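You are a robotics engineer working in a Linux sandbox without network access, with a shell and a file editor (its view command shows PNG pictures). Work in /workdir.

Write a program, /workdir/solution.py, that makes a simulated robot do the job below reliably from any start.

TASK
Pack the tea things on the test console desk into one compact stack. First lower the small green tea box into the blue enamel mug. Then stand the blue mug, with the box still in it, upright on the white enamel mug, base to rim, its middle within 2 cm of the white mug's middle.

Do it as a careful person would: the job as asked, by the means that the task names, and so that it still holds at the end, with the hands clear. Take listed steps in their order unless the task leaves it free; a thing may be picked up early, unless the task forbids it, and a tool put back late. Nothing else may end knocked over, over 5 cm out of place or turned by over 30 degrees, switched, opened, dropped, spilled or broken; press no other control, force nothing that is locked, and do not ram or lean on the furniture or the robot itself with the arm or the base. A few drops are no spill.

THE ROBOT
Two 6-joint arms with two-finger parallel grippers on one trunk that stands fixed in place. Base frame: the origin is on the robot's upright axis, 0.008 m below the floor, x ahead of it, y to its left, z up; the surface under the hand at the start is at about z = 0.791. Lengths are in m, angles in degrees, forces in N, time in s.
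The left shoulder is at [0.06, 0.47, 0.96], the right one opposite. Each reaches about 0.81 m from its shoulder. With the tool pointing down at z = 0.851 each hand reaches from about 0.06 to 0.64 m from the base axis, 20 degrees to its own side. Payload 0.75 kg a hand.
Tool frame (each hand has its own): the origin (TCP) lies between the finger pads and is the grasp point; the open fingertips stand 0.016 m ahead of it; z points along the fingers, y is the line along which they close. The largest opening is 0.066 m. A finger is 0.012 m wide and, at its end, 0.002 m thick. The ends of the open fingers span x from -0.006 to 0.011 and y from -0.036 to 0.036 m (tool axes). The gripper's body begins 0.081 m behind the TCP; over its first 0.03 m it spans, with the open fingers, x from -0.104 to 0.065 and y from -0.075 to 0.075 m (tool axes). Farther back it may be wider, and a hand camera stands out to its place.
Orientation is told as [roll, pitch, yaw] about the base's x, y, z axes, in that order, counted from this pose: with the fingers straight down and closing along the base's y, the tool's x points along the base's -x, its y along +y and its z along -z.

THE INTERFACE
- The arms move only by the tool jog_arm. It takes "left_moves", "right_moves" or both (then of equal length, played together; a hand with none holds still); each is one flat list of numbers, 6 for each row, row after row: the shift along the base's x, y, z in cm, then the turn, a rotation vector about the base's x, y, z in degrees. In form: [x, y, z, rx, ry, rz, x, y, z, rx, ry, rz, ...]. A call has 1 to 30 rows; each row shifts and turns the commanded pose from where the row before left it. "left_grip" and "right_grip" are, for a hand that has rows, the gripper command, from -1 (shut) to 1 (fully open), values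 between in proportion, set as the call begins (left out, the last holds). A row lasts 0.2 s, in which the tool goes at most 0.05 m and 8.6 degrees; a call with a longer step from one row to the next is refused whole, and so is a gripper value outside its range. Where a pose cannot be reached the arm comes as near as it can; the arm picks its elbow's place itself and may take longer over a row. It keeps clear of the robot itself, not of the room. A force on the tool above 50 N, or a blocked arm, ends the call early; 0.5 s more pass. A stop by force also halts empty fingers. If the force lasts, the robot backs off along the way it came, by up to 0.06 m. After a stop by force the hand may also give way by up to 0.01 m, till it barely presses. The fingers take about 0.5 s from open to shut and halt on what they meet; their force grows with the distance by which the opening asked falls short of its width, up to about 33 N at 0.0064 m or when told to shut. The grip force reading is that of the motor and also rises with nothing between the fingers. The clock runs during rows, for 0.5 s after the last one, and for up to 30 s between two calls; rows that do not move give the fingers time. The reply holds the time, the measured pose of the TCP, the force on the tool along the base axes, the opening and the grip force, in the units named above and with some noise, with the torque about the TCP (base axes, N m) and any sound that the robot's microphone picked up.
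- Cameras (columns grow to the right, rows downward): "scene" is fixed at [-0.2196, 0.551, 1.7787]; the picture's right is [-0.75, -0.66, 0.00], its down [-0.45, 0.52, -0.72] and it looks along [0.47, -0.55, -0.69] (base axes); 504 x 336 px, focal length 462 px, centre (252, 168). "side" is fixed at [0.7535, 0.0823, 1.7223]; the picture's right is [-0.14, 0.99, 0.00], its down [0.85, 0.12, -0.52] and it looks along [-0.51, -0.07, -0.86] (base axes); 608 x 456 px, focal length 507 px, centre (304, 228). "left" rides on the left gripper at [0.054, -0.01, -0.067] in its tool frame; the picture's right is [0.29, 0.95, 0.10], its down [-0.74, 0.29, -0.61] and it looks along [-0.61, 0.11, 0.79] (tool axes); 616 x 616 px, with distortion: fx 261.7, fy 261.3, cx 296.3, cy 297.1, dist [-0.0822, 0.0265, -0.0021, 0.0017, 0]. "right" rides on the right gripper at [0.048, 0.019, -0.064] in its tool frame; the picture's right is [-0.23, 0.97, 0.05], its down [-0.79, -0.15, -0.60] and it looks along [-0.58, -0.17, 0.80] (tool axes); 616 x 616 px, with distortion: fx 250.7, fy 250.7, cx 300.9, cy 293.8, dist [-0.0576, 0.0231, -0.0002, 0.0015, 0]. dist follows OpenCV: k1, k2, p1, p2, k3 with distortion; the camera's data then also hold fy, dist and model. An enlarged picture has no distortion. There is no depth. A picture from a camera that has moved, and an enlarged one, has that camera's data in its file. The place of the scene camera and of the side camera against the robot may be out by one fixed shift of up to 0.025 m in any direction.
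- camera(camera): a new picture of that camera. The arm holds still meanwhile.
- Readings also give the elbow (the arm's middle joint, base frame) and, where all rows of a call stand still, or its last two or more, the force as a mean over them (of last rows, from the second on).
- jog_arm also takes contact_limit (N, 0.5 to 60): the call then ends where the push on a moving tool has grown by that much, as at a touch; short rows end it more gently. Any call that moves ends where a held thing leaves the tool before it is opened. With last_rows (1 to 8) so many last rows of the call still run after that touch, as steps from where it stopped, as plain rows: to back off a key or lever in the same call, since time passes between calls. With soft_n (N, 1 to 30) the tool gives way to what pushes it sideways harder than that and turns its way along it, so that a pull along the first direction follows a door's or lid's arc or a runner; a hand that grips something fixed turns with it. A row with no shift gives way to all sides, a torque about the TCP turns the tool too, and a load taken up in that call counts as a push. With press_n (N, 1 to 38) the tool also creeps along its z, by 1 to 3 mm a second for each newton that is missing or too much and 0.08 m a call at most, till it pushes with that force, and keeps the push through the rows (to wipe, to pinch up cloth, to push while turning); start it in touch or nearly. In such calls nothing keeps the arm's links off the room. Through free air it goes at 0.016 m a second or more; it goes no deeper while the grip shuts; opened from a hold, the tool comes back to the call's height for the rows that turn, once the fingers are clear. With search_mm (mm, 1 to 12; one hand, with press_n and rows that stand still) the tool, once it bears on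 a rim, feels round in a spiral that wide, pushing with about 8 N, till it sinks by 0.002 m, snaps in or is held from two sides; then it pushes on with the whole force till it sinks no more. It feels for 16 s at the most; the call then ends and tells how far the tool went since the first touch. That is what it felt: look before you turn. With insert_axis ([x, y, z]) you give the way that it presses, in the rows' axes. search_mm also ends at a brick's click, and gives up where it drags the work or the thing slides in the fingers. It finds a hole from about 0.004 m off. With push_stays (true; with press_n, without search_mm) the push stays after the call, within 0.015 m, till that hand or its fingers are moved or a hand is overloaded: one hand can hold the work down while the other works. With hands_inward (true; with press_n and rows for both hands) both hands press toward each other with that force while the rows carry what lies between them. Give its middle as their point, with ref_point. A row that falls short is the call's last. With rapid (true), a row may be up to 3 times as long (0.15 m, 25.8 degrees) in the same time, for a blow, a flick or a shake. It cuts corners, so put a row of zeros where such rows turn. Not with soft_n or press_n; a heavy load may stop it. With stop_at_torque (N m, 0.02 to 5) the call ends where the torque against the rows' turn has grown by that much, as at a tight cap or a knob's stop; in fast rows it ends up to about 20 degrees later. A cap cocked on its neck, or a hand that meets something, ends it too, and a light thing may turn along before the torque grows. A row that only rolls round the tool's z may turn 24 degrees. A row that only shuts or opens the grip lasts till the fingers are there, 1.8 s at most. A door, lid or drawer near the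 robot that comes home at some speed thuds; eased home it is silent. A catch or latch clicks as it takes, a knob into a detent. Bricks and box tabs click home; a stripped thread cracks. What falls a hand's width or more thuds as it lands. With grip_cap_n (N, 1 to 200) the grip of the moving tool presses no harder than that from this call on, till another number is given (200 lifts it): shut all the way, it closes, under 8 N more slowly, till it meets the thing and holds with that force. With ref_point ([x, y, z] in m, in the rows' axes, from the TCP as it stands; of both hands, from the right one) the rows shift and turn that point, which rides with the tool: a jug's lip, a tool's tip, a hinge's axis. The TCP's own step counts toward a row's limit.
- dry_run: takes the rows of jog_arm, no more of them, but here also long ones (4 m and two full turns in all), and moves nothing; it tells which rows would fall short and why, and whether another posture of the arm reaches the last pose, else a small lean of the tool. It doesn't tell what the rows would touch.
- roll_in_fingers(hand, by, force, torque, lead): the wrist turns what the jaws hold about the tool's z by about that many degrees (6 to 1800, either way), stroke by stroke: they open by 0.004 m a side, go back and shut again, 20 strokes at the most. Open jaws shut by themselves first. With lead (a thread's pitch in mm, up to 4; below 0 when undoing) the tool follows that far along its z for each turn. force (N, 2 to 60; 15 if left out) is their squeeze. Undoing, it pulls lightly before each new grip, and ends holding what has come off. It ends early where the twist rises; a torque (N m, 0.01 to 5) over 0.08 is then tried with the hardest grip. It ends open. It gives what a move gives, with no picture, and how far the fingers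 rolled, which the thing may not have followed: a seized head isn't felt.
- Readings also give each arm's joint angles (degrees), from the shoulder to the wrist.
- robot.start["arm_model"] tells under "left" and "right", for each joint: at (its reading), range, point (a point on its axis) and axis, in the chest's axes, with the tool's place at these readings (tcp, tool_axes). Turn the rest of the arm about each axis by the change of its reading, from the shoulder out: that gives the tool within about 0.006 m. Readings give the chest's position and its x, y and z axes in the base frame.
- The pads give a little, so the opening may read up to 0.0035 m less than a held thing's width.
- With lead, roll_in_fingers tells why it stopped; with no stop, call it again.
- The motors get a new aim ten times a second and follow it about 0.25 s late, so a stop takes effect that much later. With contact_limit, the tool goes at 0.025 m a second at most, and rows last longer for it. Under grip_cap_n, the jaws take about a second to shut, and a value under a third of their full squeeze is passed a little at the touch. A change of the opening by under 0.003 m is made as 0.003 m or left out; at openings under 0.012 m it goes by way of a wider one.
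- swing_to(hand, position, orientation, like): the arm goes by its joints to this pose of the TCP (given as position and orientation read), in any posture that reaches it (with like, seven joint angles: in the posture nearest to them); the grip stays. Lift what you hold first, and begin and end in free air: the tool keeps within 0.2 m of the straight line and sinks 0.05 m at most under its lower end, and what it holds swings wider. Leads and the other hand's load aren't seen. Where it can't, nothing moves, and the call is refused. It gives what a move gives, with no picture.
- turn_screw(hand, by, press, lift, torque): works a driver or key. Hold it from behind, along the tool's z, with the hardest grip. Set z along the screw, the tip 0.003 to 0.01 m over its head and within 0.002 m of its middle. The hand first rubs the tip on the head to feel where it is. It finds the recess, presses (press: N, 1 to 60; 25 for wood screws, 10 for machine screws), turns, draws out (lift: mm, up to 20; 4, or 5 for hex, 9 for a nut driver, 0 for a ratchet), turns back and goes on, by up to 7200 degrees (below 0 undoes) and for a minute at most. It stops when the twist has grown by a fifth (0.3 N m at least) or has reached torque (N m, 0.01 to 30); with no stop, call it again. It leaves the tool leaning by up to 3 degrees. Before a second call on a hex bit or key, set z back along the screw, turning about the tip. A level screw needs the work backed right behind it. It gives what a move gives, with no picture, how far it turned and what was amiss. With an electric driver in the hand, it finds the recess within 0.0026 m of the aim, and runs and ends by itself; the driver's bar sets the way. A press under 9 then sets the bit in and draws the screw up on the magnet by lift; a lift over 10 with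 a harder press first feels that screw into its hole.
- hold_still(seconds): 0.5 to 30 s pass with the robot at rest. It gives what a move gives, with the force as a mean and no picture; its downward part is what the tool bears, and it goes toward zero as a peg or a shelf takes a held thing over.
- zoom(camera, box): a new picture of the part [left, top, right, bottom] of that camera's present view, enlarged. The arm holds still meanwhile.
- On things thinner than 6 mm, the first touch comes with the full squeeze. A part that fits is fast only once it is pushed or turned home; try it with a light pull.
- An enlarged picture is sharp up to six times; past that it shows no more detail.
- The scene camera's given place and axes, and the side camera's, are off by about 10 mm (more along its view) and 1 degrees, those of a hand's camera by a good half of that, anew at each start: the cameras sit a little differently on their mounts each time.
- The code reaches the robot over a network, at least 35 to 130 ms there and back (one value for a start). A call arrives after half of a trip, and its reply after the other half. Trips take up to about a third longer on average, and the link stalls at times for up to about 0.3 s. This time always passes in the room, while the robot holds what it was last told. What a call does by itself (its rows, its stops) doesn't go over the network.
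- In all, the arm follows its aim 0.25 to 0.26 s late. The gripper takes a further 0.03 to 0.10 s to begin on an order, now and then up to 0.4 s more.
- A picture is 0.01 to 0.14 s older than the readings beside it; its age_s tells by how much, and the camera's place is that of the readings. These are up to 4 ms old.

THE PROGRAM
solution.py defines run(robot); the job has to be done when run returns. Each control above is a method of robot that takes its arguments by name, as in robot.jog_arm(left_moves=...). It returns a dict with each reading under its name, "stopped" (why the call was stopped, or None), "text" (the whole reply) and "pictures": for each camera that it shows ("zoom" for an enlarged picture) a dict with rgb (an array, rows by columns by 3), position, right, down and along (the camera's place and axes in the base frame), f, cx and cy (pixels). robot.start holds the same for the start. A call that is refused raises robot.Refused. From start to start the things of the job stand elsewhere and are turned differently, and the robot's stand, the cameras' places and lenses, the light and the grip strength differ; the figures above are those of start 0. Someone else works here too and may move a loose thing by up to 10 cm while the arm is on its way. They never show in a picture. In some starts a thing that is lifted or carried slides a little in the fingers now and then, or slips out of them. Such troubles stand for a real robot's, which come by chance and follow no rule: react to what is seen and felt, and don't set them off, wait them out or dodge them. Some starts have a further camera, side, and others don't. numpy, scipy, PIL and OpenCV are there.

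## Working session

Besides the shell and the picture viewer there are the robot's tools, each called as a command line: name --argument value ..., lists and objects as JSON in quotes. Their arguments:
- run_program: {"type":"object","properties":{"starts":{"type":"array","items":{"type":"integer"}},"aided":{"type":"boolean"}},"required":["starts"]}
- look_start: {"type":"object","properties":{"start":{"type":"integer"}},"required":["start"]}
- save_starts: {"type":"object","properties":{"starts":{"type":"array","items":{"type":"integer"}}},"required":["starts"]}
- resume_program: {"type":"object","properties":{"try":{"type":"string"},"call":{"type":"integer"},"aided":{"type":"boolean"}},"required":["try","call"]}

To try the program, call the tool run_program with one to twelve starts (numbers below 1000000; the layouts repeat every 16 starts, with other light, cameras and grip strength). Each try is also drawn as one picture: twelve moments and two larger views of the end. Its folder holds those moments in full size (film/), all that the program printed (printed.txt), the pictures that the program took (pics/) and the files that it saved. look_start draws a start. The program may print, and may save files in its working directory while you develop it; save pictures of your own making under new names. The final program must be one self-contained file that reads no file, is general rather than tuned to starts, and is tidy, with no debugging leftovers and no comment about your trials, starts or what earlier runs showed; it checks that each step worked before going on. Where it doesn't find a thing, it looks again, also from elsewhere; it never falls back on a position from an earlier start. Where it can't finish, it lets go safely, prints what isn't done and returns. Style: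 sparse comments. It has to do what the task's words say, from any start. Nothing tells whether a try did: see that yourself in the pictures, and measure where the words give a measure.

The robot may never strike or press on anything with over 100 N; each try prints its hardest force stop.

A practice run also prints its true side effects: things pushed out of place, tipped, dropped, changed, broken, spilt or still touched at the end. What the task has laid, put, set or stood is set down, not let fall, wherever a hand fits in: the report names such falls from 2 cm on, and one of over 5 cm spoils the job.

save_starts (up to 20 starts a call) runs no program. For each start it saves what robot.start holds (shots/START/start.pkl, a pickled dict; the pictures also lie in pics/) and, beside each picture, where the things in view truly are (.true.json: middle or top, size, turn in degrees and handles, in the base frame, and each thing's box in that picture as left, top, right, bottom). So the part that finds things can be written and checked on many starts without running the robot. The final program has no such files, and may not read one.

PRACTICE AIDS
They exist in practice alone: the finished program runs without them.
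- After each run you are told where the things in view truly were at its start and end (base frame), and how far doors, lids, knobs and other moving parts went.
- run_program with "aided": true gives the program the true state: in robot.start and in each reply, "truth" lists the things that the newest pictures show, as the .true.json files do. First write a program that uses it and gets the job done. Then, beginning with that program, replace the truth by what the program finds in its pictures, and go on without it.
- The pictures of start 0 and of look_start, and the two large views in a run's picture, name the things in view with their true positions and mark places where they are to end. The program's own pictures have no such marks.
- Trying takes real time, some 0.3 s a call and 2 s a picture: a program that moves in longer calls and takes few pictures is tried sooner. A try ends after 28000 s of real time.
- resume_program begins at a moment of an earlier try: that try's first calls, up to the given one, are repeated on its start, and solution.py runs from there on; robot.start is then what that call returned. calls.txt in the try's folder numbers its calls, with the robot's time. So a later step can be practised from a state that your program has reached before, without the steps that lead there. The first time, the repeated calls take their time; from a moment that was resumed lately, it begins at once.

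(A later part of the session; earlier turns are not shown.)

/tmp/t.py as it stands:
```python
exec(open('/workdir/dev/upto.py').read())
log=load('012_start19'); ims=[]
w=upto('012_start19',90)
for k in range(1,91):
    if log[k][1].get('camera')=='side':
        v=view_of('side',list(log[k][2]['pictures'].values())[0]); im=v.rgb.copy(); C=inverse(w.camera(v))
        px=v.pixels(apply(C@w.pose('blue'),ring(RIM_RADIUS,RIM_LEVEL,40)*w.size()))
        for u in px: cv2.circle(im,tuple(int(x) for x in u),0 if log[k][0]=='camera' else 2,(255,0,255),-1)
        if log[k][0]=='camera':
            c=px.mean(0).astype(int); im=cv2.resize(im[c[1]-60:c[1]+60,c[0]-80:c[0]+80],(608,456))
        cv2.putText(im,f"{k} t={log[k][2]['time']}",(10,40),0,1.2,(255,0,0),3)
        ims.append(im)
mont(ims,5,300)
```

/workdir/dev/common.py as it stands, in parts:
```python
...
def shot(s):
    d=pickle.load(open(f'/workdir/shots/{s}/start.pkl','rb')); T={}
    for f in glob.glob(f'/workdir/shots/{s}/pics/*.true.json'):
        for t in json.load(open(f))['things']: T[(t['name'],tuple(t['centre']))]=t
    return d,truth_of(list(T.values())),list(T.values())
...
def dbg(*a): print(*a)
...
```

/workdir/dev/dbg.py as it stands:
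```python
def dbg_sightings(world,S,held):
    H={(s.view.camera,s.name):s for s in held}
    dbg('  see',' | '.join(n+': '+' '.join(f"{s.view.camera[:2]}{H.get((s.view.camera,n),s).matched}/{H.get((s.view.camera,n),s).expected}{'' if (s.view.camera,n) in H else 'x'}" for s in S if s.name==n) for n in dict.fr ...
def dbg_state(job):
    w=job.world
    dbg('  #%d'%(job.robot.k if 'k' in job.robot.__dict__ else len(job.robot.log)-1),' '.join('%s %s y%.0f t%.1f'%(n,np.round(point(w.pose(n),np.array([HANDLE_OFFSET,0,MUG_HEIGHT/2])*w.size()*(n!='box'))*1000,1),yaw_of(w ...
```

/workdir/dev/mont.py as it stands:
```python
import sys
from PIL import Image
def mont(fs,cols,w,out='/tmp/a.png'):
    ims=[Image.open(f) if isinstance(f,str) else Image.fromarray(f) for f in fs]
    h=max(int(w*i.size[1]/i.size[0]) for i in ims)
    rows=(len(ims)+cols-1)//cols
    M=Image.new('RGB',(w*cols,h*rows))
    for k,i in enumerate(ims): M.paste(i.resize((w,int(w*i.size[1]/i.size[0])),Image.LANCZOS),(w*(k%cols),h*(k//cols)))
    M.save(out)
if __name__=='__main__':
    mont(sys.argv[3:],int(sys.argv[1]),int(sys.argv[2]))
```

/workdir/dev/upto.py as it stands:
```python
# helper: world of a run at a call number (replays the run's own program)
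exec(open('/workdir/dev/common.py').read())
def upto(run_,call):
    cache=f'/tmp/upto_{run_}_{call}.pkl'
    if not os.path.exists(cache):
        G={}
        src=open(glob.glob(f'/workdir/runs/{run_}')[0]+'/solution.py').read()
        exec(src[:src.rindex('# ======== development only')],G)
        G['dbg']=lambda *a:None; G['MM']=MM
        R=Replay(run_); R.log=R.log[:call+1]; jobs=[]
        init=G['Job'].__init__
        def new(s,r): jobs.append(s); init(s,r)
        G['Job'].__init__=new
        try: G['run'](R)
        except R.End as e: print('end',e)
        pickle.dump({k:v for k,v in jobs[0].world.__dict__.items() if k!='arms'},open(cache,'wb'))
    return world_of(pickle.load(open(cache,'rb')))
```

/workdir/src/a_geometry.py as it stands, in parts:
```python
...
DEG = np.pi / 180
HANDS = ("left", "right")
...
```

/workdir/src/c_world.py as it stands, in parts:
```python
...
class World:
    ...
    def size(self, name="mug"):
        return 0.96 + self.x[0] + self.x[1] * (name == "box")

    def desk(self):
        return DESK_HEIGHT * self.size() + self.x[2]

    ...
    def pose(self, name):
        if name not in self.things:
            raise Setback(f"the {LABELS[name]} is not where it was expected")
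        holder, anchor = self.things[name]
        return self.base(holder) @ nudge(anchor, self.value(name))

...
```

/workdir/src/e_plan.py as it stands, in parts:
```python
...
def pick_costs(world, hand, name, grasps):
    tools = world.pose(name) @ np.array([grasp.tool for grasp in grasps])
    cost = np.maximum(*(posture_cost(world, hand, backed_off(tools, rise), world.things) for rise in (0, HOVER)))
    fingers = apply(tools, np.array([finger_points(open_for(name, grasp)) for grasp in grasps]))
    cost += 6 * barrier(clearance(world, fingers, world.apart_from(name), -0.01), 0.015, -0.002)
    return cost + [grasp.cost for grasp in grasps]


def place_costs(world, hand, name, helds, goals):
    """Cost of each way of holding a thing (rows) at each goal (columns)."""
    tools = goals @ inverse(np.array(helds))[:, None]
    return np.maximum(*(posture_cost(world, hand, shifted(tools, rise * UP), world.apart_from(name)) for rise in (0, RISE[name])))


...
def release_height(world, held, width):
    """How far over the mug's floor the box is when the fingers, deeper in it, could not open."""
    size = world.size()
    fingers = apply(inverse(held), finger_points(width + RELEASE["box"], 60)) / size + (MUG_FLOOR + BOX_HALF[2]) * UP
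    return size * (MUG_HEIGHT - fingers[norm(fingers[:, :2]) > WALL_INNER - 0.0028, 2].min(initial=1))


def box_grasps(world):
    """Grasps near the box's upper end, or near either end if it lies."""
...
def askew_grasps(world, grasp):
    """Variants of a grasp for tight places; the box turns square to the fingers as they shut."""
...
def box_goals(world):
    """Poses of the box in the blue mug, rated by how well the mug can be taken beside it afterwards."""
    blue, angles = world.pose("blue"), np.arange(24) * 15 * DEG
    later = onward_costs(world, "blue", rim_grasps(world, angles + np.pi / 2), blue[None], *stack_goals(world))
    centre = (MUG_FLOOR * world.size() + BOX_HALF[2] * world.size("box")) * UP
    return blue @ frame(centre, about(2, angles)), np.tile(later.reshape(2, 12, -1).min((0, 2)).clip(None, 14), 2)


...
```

View /tmp/a.png

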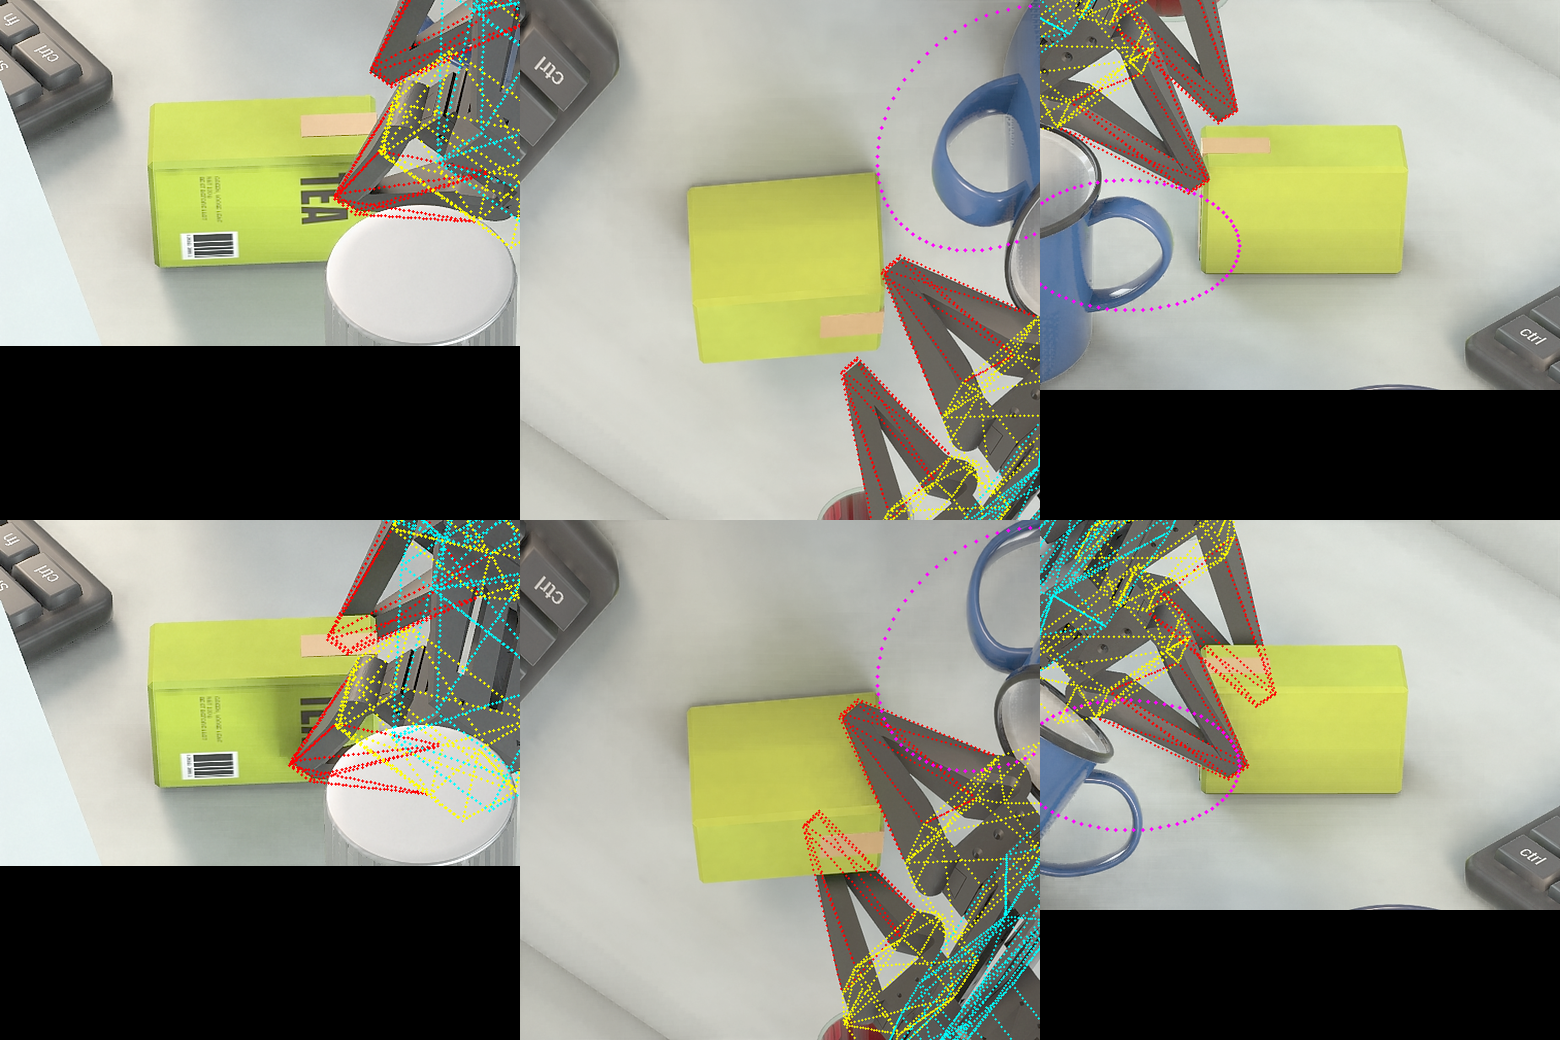

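```bash
cd /workdir && rm /tmp/a.png; sed -i "s/ t={log\[k\]\[2\]\['time'\]}//" /tmp/t.py && python3 /tmp/t.py
```

```text
(no output)
```

View /tmp/a.png

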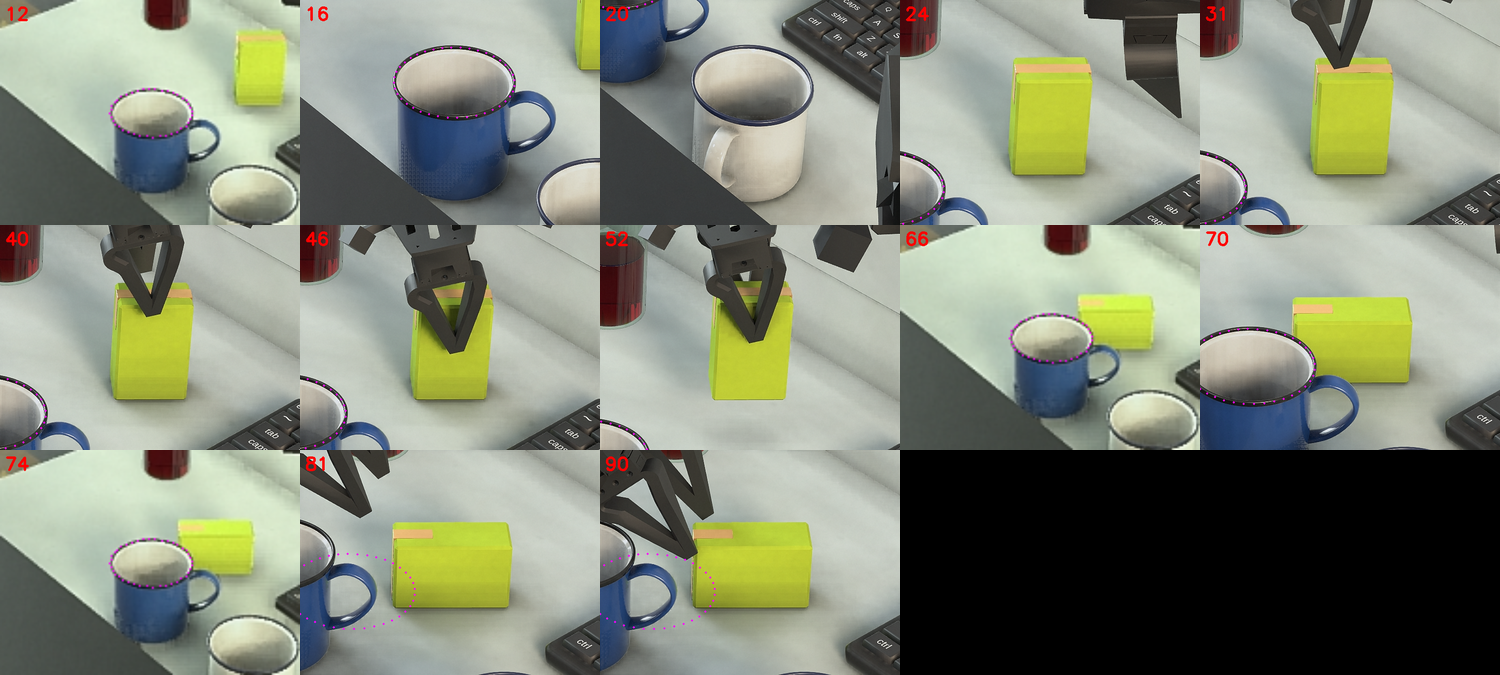

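```bash
cd /workdir && grep -B2 -h LOST runs/00[6-9]*/dbg.txt runs/01[01]*/dbg.txt runs/012_start{19,30}/dbg.txt | grep -v '^--' | cut -c1-170 | head -70; echo; echo "rejected sightings of things that were there:"; cat runs/008*/dbg.txt runs/009*/dbg.txt runs/010*/dbg.txt | grep '  see' | grep -o '[a-z][a-z][0-9]*/[0-9]*x\?' | awk -F'[/x]' '{c=substr($1,1,2); if($2>24){n[c]++; if($0~/x$/)b[c]++}} END{for(c in n)print c,n[c],b[c]}'
```

```text
  see box: sc0/13x ri22/24x le58/99x si13/19x
  see box: sc0/13x ri23/25x le58/99x si15/24x
LOST ['box']
  see blue: sc0/111x ri0/127x le0/122x si0/130x | box: sc0/73x ri0/47x le0/68x si0/61x
  see blue: sc0/111x ri0/127x le0/122x si0/127x | box: sc0/73x ri0/47x le0/75x si17/43x
LOST ['blue', 'box']
  see box: sc0/11x ri15/15x le60/102x si18/18x
  see box: sc0/11x ri17/17x le60/102x si22/23x
LOST ['box']
  see box: sc0/0x ri0/99x le0/80x
  see box: sc0/0x ri0/99x le0/80x
LOST ['box']
  see box: sc0/0x ri0/100x le0/82x
  see box: sc0/0x ri0/100x le0/82x
LOST ['box']
  see box: sc0/0x ri0/100x le0/82x
  see box: sc0/0x ri0/100x le0/82x
LOST ['box']
  see box: sc0/0x ri0/101x le0/82x
  see box: sc0/0x ri0/101x le0/82x
LOST ['box']
  see box: sc0/0x ri0/99x le0/82x
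  see box: sc0/0x ri0/99x le0/82x
LOST ['box']
  see blue: sc0/95x ri0/108x le10/113x | box: sc0/72x ri0/115x le25/115x
  see blue: sc0/95x ri14/107x le20/133x | box: sc0/72x ri0/115x le0/114x
LOST ['blue', 'box']
  see blue: sc0/105x ri10/93x le10/120x | box: sc0/47x ri0/60x le0/55x
  see blue: sc0/102x ri10/78x le17/120x | box: sc33/69x ri0/65x le29/87x
LOST ['blue', 'box']
  see blue: sc47/70 ri52/72 le29/35 | white: sc0/59x ri0/33x le0/90x
  see white: sc31/55x ri0/35x le23/90x
LOST ['white']
  see box: sc48/50 ri75/79 le75/78 | blue: sc0/105x ri0/62x le12/76x
  see blue: sc11/99x ri0/58x le12/73x
LOST ['blue']
  see box: sc0/41x ri13/59x le0/52x | blue: sc0/89x ri17/76x le0/125x
  see box: sc45/46x ri21/55x le0/68x | blue: sc21/53x ri32/82x le16/99x
LOST ['box', 'blue']
  see blue: sc75/105 ri44/71x le86/111 | white: sc0/66x ri0/33x le20/90x
  see white: sc19/50x ri0/24x le28/90x
LOST ['white']
  see blue: sc13/119x ri15/94x le11/103x | box: sc0/34x ri0/43x le0/61x
  see blue: sc17/76x ri17/94x le14/109x | box: sc0/62x ri0/71x le0/57x
LOST ['blue', 'box']
  see box: sc0/96x ri16/73x le0/101x
  see box: sc0/96x ri16/72x le0/101x
LOST ['box']
  see box: sc73/79 ri88/93 le92/95 | blue: sc0/135x ri0/16x le0/30x
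  see blue: sc0/135x ri0/15x le0/30x
LOST ['blue']
  see box: sc0/45x ri26/55x le0/57x | blue: sc0/121x ri22/105x le16/115x
  see box: sc0/45x ri26/58x le0/57x | blue: sc31/81x ri30/107x le69/89x
LOST ['box', 'blue']
  see blue: sc73/105 ri63/73 le88/97 | white: sc0/58x ri0/43x le20/78x
  see white: sc0/64x ri0/42x le26/90x
LOST ['white']
  see box: sc0/11x ri86/89 le40/44 si84/90 | blue: sc0/134x ri0/119x le0/38x si0/112x
  see blue: sc0/128x ri0/119x le0/35x si0/110x
LOST ['blue']
  see box: sc0/89x ri16/61x le36/116x si38/109x
  see box: sc31/82x ri31/53x le64/115x si63/110x
LOST ['box']

rejected sightings of things that were there:
le 689 10
sc 629 22
ri 698 13
si 660 9
```

```bash
cd /workdir && cat > /tmp/t.py <<'EOF'
import glob,re
n=0
for f in sorted(glob.glob('/workdir/runs/00[89]*/dbg.txt')+glob.glob('/workdir/runs/010*/dbg.txt')+glob.glob('/workdir/runs/012_start19/dbg.txt')):
    for i,l in enumerate(open(f)):
        if not l.startswith('  see'): continue
        for part in l[6:].split('|'):
            m=re.findall(r'([a-z]{2})(\d+)/(\d+)(x?)',part); n+=1
            m2=[x for x in m if x[0]!='si']
            r=(1+sum(int(x[1]) for x in m2 if not x[3]))/(1+sum(int(x[2]) for x in m2 if int(x[2])>24))
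            good=sum(1 for x in m2 if not x[3])
            if r<0.6 or good<2: print(f.split('/')[-2],i,part.strip(),round(r,2))
print(n)
EOF
python3 /tmp/t.py
cat > /tmp/t2.py <<'EOF'
exec(open('/workdir/dev/common.py').read())
mont([f'/workdir/shots/{s}/pics/000_scene.png' for s in range(16)],4,400)
for s in range(16): print(s,np.array(shot(s)[0]['pictures']['scene']['position']))
EOF
python3 /tmp/t2.py
```

```text
008_start0 66 blue: sc30/47x ri49/67 le28/29 si72/79 0.54
008_start11 93 blue: sc62/71 ri54/89x le80/102 si90/111 0.54
008_start4 35 box: sc0/0x ri24/32x le71/105 si29/29 0.52
008_start8 35 box: sc0/13x ri22/24x le58/99x si13/19x 0.01
008_start8 36 box: sc0/13x ri23/25x le58/99x si15/24x 0.01
008_start8 41 blue: sc0/111x ri0/127x le0/122x si0/130x 0.0
008_start8 41 box: sc0/73x ri0/47x le0/68x si0/61x 0.01
008_start8 42 blue: sc0/111x ri0/127x le0/122x si0/127x 0.0
008_start8 42 box: sc0/73x ri0/47x le0/75x si17/43x 0.01
008_start9 35 box: sc35/54x ri40/47 le26/27 si26/31 0.52
009_start12 42 box: sc0/0x ri36/57x le38/42 si37/37 0.39
009_start15 34 box: sc0/11x ri15/15x le60/102x si18/18x 0.01
009_start15 35 box: sc0/11x ri17/17x le60/102x si22/23x 0.01
009_start15 71 box: sc47/54 ri40/48x le17/20x si39/46x 0.47
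009_start6 35 box: sc0/0x ri17/17x le44/52 si0/16x 0.85
010_start100 56 blue: sc0/8x ri60/83 le0/0x si95/118 0.73
010_start100 56 white: sc43/45 ri0/10x le0/0x si56/59 0.96
010_start100 59 blue: sc0/2x ri60/85 le0/0x si103/120 0.71
010_start100 59 white: sc19/19 ri0/11x le0/0x si48/51 20.0
010_start100 62 blue: sc0/0x ri59/86 le0/0x si102/119 0.69
010_start100 65 blue: sc0/0x ri57/76 le0/0x si83/105 0.75
010_start101 56 white: sc18/23x ri0/9x le44/46 si35/39 0.96
010_start101 59 white: sc0/18x ri0/5x le28/30 si30/36 0.94
010_start102 87 white: sc58/64 ri0/10x le0/0x si46/55 0.91
010_start102 90 white: sc47/53 ri0/7x le0/0x si39/47 0.89
010_start104 1 blue: sc19/132x ri118/137 le108/129 si126/130 0.57
010_start104 35 box: sc0/7x ri15/15x le70/81 si0/7x 0.87
010_start104 57 blue: sc0/0x ri65/77 le0/0x si82/93 0.85
010_start104 60 blue: sc0/2x ri63/77 le0/8x si87/97 0.82
010_start104 63 blue: sc0/2x ri63/77 le16/16x si85/96 0.82
010_start104 66 blue: sc0/0x ri54/68 le0/6x si72/84 0.8
010_start106 1 blue: sc104/123 ri118/133x le107/130 si112/130 0.55
010_start106 69 box: sc48/50 ri35/54x le35/39 si68/68 0.58
010_start108 56 white: sc14/24x ri0/18x le73/74 si51/52 0.99
010_start110 62 blue: sc65/81 ri45/71x le68/72 si80/102 0.6
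010_start110 69 box: sc51/55x ri22/28 le38/43 si48/69 0.48
010_start111 5 box: sc36/104x ri66/66 le83/89 si76/80 0.58
012_start19 1 blue: sc112/133 ri22/134x le109/132 si102/116 0.56
012_start19 50 blue: sc0/134x ri0/119x le0/38x si0/112x 0.0
012_start19 51 blue: sc0/128x ri0/119x le0/35x si0/110x 0.0
755
0 [-0.22  0.55  1.78]
1 [0.69 0.48 1.42]
2 [-0.07 -0.36  1.5 ]
3 [0.63 0.44 1.3 ]
4 [0.48 0.6  1.44]
5 [0.47 0.32 1.53]
6 [-0.11  0.23  1.53]
7 [ 0.69 -0.2   1.61]
8 [-0.04  0.31  1.57]
9 [ 0.67 -0.3   1.58]
10 [ 0.95 -0.11  1.44]
11 [-0.29 -0.49  1.55]
12 [-0.02 -0.46  1.42]
13 [ 0.95 -0.    1.49]
14 [-0.11  1.03  1.94]
15 [-0.09  0.45  1.47]
```

View /tmp/a.png

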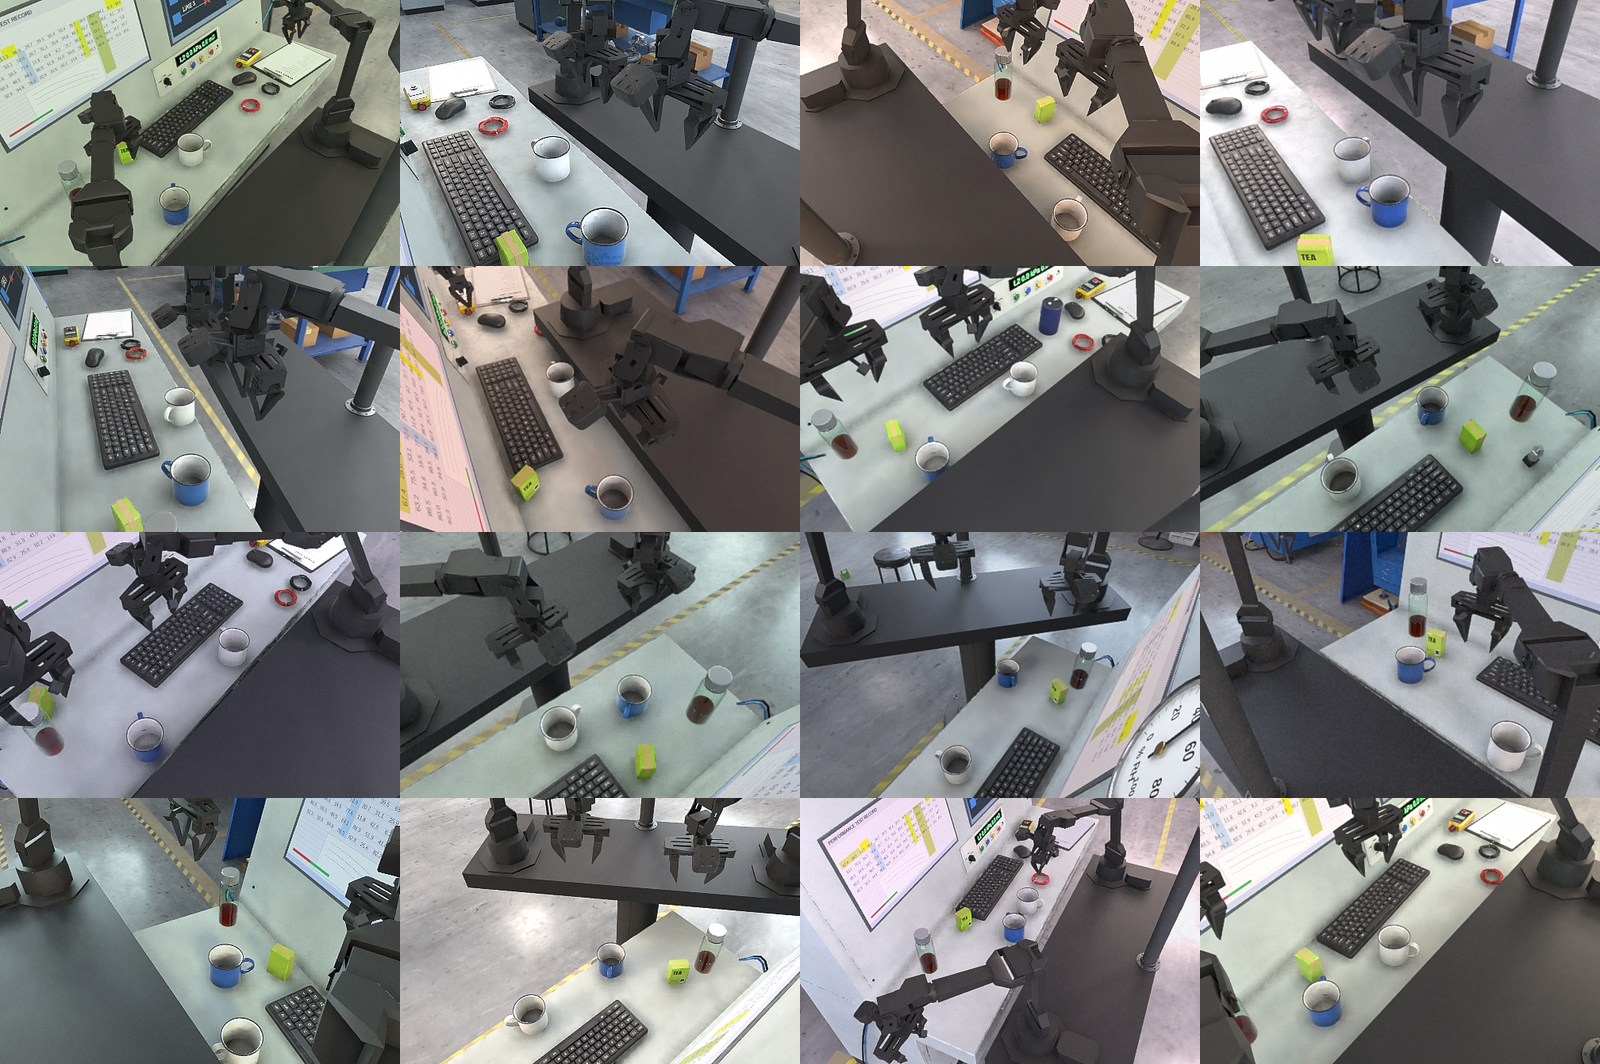

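```bash
cd /workdir && cat dev/plansim.py; cat > /tmp/t.py <<'EOF'
exec(open('/workdir/dev/upto.py').read())
w=upto('012_start23',69)
print(w.pose('box').round(2), w.pose('blue')[:3,3], w.flasks, w.panel.round(2), w.size(), w.desk())
G=box_grasps(w); goals=box_goals(w)
for g in G:
    T=w.pose('box')@g.tool; tilt=np.arccos(-T[2,2])/DEG
    if tilt<65:
        print(round(tilt),T[:3,2].round(1),T[:3,0].round(1),'cost',round(float(g.cost),1),'rel',round(release_height(w,g.held,g.width),4),[ (round(pick_costs(w,h,'box',askew_grasps(w,g._replace(cost=0))).min(),1), round((place_costs(w,h,'box',[g.held],goals[0])[0]+goals[1]).min(),1)) for h in HANDS])
EOF
python3 /tmp/t.py
```

```text
exec(open('/workdir/dev/common.py').read())
def tilt(T): return round(np.arccos(-T[2,2])/DEG)
def surveys(pat='*'):
    last=None
    for c in cases(pat):
        if c['names']==['fingers']: n=0
        n+=1
        if n==4: yield c['run'],c['after']
def info(w,name,p):
    T=w.pose(name)@p.grasp.tool; G=p.goal@inverse(p.grasp.held); arm=w.arms[p.hand]
    A=np.array([T,backed_off(T,HOVER),G,shifted(G,RISE[name]*UP)])
    return f"{name} {p.cost:.1f} {p.hand[0]} tilt {tilt(T)} gc {p.grasp.cost:.1f} w {p.grasp.width*1000:.1f} sp {(arm.solve(A)[1]*1000).astype(int)} cl {(clearance(w,arm_points(w,p.hand,A),w.apart_from(name))*1000).astype(int)}"
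if __name__=='__main__':
  for name,st in surveys(sys.argv[1]):
    w=world_of(st); t=time.time(); s=int(name.split('start')[1])
    log=load(name); views=[view_of(a['camera'],r['pictures'][a['camera']]) for n,a,r in log[:11] if n=='camera']
    d_=dbg; dbg=lambda *a:None; find_flasks(w,views); find_panel(w,views); dbg=d_; T=shot(s%16)[1]
    print(name,'flask err',((np.array(w.flasks)-w.pose('box')[:3,3])-(T['flask']-T['box'][:3,3]))[:,:2].ravel()*1000,[bool(is_bare(w,views,x)) for x in np.linspace(w.pose('blue')[:3,3],w.pose('white')[:3,3],7)[1:5]])
    p=plan_transfer(w,'box',box_grasps(w),*box_goals(w)); print('  ',info(w,'box',p),round(time.time()-t,1))
    if p.cost>11: r=plan_transfer(w,'box',box_grasps(w),*relay_goals(w,views,'box',box_grasps(w),*box_goals(w))); print('   relay',info(w,'box',r),round(time.time()-t,1))
    w.put('box',p.goal,spread(.002,.002,2,2),'blue'); g=rim_grasps_beside_box(w)
    p=plan_transfer(w,'blue',g,*stack_goals(w)); print('  ',info(w,'blue',p),round(time.time()-t,1))
    if p.cost>6: p=plan_transfer(w,'blue',g,*relay_goals(w,views,'blue',g,*stack_goals(w))); print('   relay',info(w,'blue',p),round(time.time()-t,1))
Starting over: let go on purpose
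end (70, 'camera')
[[ 0.06  0.    1.    0.47]
 [ 1.   -0.   -0.06  0.13]
 [ 0.    1.   -0.    0.82]
 [ 0.    0.    0.    1.  ]] [0.32 0.16 0.8 ] [array([0.47, 0.39, 0.8 ])] [[ 0.98 -0.07  0.19  0.67]
 [ 0.07  1.    0.01  0.08]
 [-0.19  0.    0.98  0.8 ]
 [ 0.    0.    0.    1.  ]] 1.0181783602635393 0.8021933337142759
56 [ 0.8 -0.1 -0.6] [-0.6  0.  -0.8] cost inf rel 0.0486 [(np.float64(inf), np.float64(inf)), (np.float64(inf), np.float64(inf))]
49 [ 0.8 -0.  -0.7] [-0.7  0.  -0.8] cost inf rel 0.0483 [(np.float64(inf), np.float64(inf)), (np.float64(inf), np.float64(inf))]
42 [ 0.7 -0.  -0.7] [-0.7  0.  -0.7] cost inf rel 0.047 [(np.float64(19.7), np.float64(inf)), (np.float64(inf), np.float64(inf))]
35 [ 0.6 -0.  -0.8] [-0.8  0.1 -0.6] cost inf rel 0.0449 [(np.float64(19.0), np.float64(inf)), (np.float64(inf), np.float64(inf))]
28 [ 0.5 -0.  -0.9] [-0.9  0.1 -0.5] cost inf rel 0.0419 [(np.float64(14.8), np.float64(inf)), (np.float64(inf), np.float64(inf))]
21 [ 0.4 -0.  -0.9] [-0.9  0.1 -0.4] cost inf rel 0.0381 [(np.float64(8.0), np.float64(inf)), (np.float64(inf), np.float64(inf))]
14 [ 0.2 -0.  -1. ] [-1.   0.1 -0.2] cost inf rel 0.0335 [(np.float64(5.1), np.float64(inf)), (np.float64(inf), np.float64(inf))]
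7 [ 0.1 -0.  -1. ] [-1.   0.1 -0.1] cost inf rel 0.0283 [(np.float64(4.7), np.float64(inf)), (np.float64(inf), np.float64(inf))]
0 [ 0.  0. -1.] [-1.   0.1 -0. ] cost inf rel 0.0225 [(np.float64(7.1), np.float64(inf)), (np.float64(inf), np.float64(inf))]
7 [-0.1  0.  -1. ] [-1.   0.1  0.1] cost inf rel 0.0161 [(np.float64(12.8), np.float64(inf)), (np.float64(inf), np.float64(inf))]
14 [-0.2  0.  -1. ] [-1.   0.1  0.2] cost 4.9 rel 0.0111 [(np.float64(inf), np.float64(inf)), (np.float64(inf), np.float64(inf))]
21 [-0.4  0.  -0.9] [-0.9  0.1  0.4] cost 4.6 rel 0.0102 [(np.float64(inf), np.float64(inf)), (np.float64(inf), np.float64(inf))]
28 [-0.5  0.  -0.9] [-0.9  0.1  0.5] cost 4.3 rel 0.009 [(np.float64(inf), np.float64(inf)), (np.float64(inf), np.float64(inf))]
35 [-0.6  0.  -0.8] [-0.8  0.1  0.6] cost 3.9 rel 0.0074 [(np.float64(inf), np.float64(8.9)), (np.float64(inf), np.float64(18.4))]
42 [-0.7  0.  -0.7] [-0.7  0.   0.7] cost 3.5 rel 0.0056 [(np.float64(inf), np.float64(7.6)), (np.float64(inf), np.float64(18.5))]
49 [-0.8  0.  -0.7] [-0.7  0.   0.8] cost 3.2 rel 0.0035 [(np.float64(inf), np.float64(6.6)), (np.float64(inf), np.float64(24.6))]
56 [-0.8  0.1 -0.6] [-0.6  0.   0.8] cost 3.0 rel 0.0011 [(np.float64(inf), np.float64(5.9)), (np.float64(inf), np.float64(inf))]
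56 [-0.8  0.1 -0.6] [ 0.6 -0.  -0.8] cost 3.1 rel 0.002 [(np.float64(inf), np.float64(6.0)), (np.float64(inf), np.float64(inf))]
49 [-0.8  0.  -0.7] [ 0.7 -0.  -0.8] cost 3.2 rel 0.0038 [(np.float64(inf), np.float64(6.7)), (np.float64(inf), np.float64(27.5))]
42 [-0.7  0.  -0.7] [ 0.7 -0.  -0.7] cost 3.5 rel 0.0059 [(np.float64(inf), np.float64(7.9)), (np.float64(inf), np.float64(19.9))]
35 [-0.6  0.  -0.8] [ 0.8 -0.1 -0.6] cost 3.9 rel 0.0078 [(np.float64(inf), np.float64(12.0)), (np.float64(inf), np.float64(19.9))]
28 [-0.5  0.  -0.9] [ 0.9 -0.1 -0.5] cost 4.4 rel 0.0094 [(np.float64(inf), np.float64(inf)), (np.float64(inf), np.float64(inf))]
21 [-0.4  0.  -0.9] [ 0.9 -0.1 -0.4] cost 4.8 rel 0.0106 [(np.float64(inf), np.float64(inf)), (np.float64(inf), np.float64(inf))]
14 [-0.2  0.  -1. ] [ 1.  -0.1 -0.2] cost inf rel 0.0168 [(np.float64(inf), np.float64(inf)), (np.float64(inf), np.float64(inf))]
7 [-0.1  0.  -1. ] [ 1.  -0.1 -0.1] cost inf rel 0.0238 [(np.float64(11.7), np.float64(inf)), (np.float64(inf), np.float64(inf))]
0 [ 0.  0. -1.] [ 1.  -0.1  0. ] cost inf rel 0.0302 [(np.float64(6.7), np.float64(inf)), (np.float64(inf), np.float64(inf))]
7 [ 0.1 -0.  -1. ] [ 1.  -0.1  0.1] cost inf rel 0.0359 [(np.float64(7.5), np.float64(inf)), (np.float64(inf), np.float64(inf))]
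14 [ 0.2 -0.  -1. ] [ 1.  -0.1  0.2] cost inf rel 0.041 [(np.float64(15.0), np.float64(inf)), (np.float64(inf), np.float64(inf))]
21 [ 0.4 -0.  -0.9] [ 0.9 -0.1  0.4] cost inf rel 0.0453 [(np.float64(inf), np.float64(inf)), (np.float64(inf), np.float64(inf))]
28 [ 0.5 -0.  -0.9] [ 0.9 -0.1  0.5] cost inf rel 0.0487 [(np.float64(inf), np.float64(inf)), (np.float64(inf), np.float64(inf))]
35 [ 0.6 -0.  -0.8] [ 0.8 -0.1  0.6] cost inf rel 0.0512 [(np.float64(inf), np.float64(inf)), (np.float64(inf), np.float64(inf))]
42 [ 0.7 -0.  -0.7] [ 0.7 -0.   0.7] cost inf rel 0.0527 [(np.float64(inf), np.float64(inf)), (np.float64(inf), np.float64(inf))]
49 [ 0.8 -0.  -0.7] [ 0.7 -0.   0.8] cost inf rel 0.0533 [(np.float64(inf), np.float64(inf)), (np.float64(inf), np.float64(inf))]
56 [ 0.8 -0.1 -0.6] [ 0.6 -0.   0.8] cost inf rel 0.0529 [(np.float64(inf), np.float64(inf)), (np.float64(inf), np.float64(inf))]
56 [ 0.8 -0.1 -0.6] [-0.6  0.  -0.8] cost 3.1 rel 0.002 [(np.float64(inf), np.float64(5.9)), (np.float64(inf), np.float64(inf))]
49 [ 0.8 -0.  -0.7] [-0.7  0.  -0.8] cost 3.2 rel 0.0037 [(np.float64(inf), np.float64(6.7)), (np.float64(inf), np.float64(27.8))]
42 [ 0.7 -0.  -0.7] [-0.7  0.  -0.7] cost 3.5 rel 0.0059 [(np.float64(inf), np.float64(7.9)), (np.float64(inf), np.float64(20.0))]
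35 [ 0.6 -0.  -0.8] [-0.8  0.1 -0.6] cost 3.9 rel 0.0078 [(np.float64(inf), np.float64(11.9)), (np.float64(inf), np.float64(19.7))]
28 [ 0.5 -0.  -0.9] [-0.9  0.1 -0.5] cost 4.4 rel 0.0094 [(np.float64(inf), np.float64(inf)), (np.float64(inf), np.float64(inf))]
21 [ 0.4 -0.  -0.9] [-0.9  0.1 -0.4] cost 4.8 rel 0.0106 [(np.float64(inf), np.float64(inf)), (np.float64(inf), np.float64(inf))]
14 [ 0.2 -0.  -1. ] [-1.   0.1 -0.2] cost inf rel 0.0166 [(np.float64(inf), np.float64(inf)), (np.float64(inf), np.float64(inf))]
7 [ 0.1 -0.  -1. ] [-1.   0.1 -0.1] cost inf rel 0.0236 [(np.float64(16.8), np.float64(inf)), (np.float64(inf), np.float64(inf))]
0 [ 0.  0. -1.] [-1.   0.1 -0. ] cost inf rel 0.03 [(np.float64(10.8), np.float64(inf)), (np.float64(inf), np.float64(inf))]
7 [-0.1  0.  -1. ] [-1.   0.1  0.1] cost inf rel 0.0358 [(np.float64(6.5), np.float64(inf)), (np.float64(inf), np.float64(inf))]
14 [-0.2  0.  -1. ] [-1.   0.1  0.2] cost inf rel 0.0408 [(np.float64(6.8), np.float64(inf)), (np.float64(inf), np.float64(inf))]
21 [-0.4  0.  -0.9] [-0.9  0.1  0.4] cost inf rel 0.0451 [(np.float64(11.3), np.float64(inf)), (np.float64(inf), np.float64(inf))]
28 [-0.5  0.  -0.9] [-0.9  0.1  0.5] cost inf rel 0.0485 [(np.float64(20.0), np.float64(inf)), (np.float64(inf), np.float64(inf))]
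35 [-0.6  0.  -0.8] [-0.8  0.1  0.6] cost inf rel 0.051 [(np.float64(inf), np.float64(inf)), (np.float64(inf), np.float64(inf))]
42 [-0.7  0.  -0.7] [-0.7  0.   0.7] cost inf rel 0.0526 [(np.float64(inf), np.float64(inf)), (np.float64(inf), np.float64(inf))]
49 [-0.8  0.  -0.7] [-0.7  0.   0.8] cost inf rel 0.0532 [(np.float64(inf), np.float64(inf)), (np.float64(inf), np.float64(inf))]
56 [-0.8  0.1 -0.6] [-0.6  0.   0.8] cost inf rel 0.0529 [(np.float64(inf), np.float64(inf)), (np.float64(inf), np.float64(inf))]
56 [-0.8  0.1 -0.6] [ 0.6 -0.  -0.8] cost inf rel 0.0486 [(np.float64(inf), np.float64(inf)), (np.float64(inf), np.float64(inf))]
49 [-0.8  0.  -0.7] [ 0.7 -0.  -0.8] cost inf rel 0.0482 [(np.float64(inf), np.float64(inf)), (np.float64(inf), np.float64(inf))]
42 [-0.7  0.  -0.7] [ 0.7 -0.  -0.7] cost inf rel 0.0469 [(np.float64(inf), np.float64(inf)), (np.float64(inf), np.float64(inf))]
35 [-0.6  0.  -0.8] [ 0.8 -0.1 -0.6] cost inf rel 0.0447 [(np.float64(inf), np.float64(inf)), (np.float64(inf), np.float64(inf))]
28 [-0.5  0.  -0.9] [ 0.9 -0.1 -0.5] cost inf rel 0.0417 [(np.float64(24.0), np.float64(inf)), (np.float64(inf), np.float64(inf))]
21 [-0.4  0.  -0.9] [ 0.9 -0.1 -0.4] cost inf rel 0.0379 [(np.float64(12.4), np.float64(inf)), (np.float64(inf), np.float64(inf))]
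14 [-0.2  0.  -1. ] [ 1.  -0.1 -0.2] cost inf rel 0.0334 [(np.float64(6.9), np.float64(inf)), (np.float64(inf), np.float64(inf))]
7 [-0.1  0.  -1. ] [ 1.  -0.1 -0.1] cost inf rel 0.0281 [(np.float64(4.6), np.float64(inf)), (np.float64(inf), np.float64(inf))]
0 [ 0.  0. -1.] [ 1.  -0.1  0. ] cost inf rel 0.0223 [(np.float64(5.1), np.float64(inf)), (np.float64(inf), np.float64(inf))]
7 [ 0.1 -0.  -1. ] [ 1.  -0.1  0.1] cost 7.0 rel 0.0159 [(np.float64(11.2), np.float64(inf)), (np.float64(inf), np.float64(inf))]
14 [ 0.2 -0.  -1. ] [ 1.  -0.1  0.2] cost 4.9 rel 0.0111 [(np.float64(inf), np.float64(inf)), (np.float64(inf), np.float64(inf))]
21 [ 0.4 -0.  -0.9] [ 0.9 -0.1  0.4] cost 4.6 rel 0.0102 [(np.float64(inf), np.float64(inf)), (np.float64(inf), np.float64(inf))]
28 [ 0.5 -0.  -0.9] [ 0.9 -0.1  0.5] cost 4.3 rel 0.009 [(np.float64(inf), np.float64(inf)), (np.float64(inf), np.float64(inf))]
35 [ 0.6 -0.  -0.8] [ 0.8 -0.1  0.6] cost 3.9 rel 0.0074 [(np.float64(inf), np.float64(8.9)), (np.float64(inf), np.float64(18.4))]
42 [ 0.7 -0.  -0.7] [ 0.7 -0.   0.7] cost 3.5 rel 0.0056 [(np.float64(inf), np.float64(7.5)), (np.float64(inf), np.float64(18.6))]
49 [ 0.8 -0.  -0.7] [ 0.7 -0.   0.8] cost 3.2 rel 0.0034 [(np.float64(inf), np.float64(6.6)), (np.float64(inf), np.float64(24.8))]
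56 [ 0.8 -0.1 -0.6] [ 0.6 -0.   0.8] cost 3.0 rel 0.0011 [(np.float64(inf), np.float64(5.9)), (np.float64(inf), np.float64(inf))]
```

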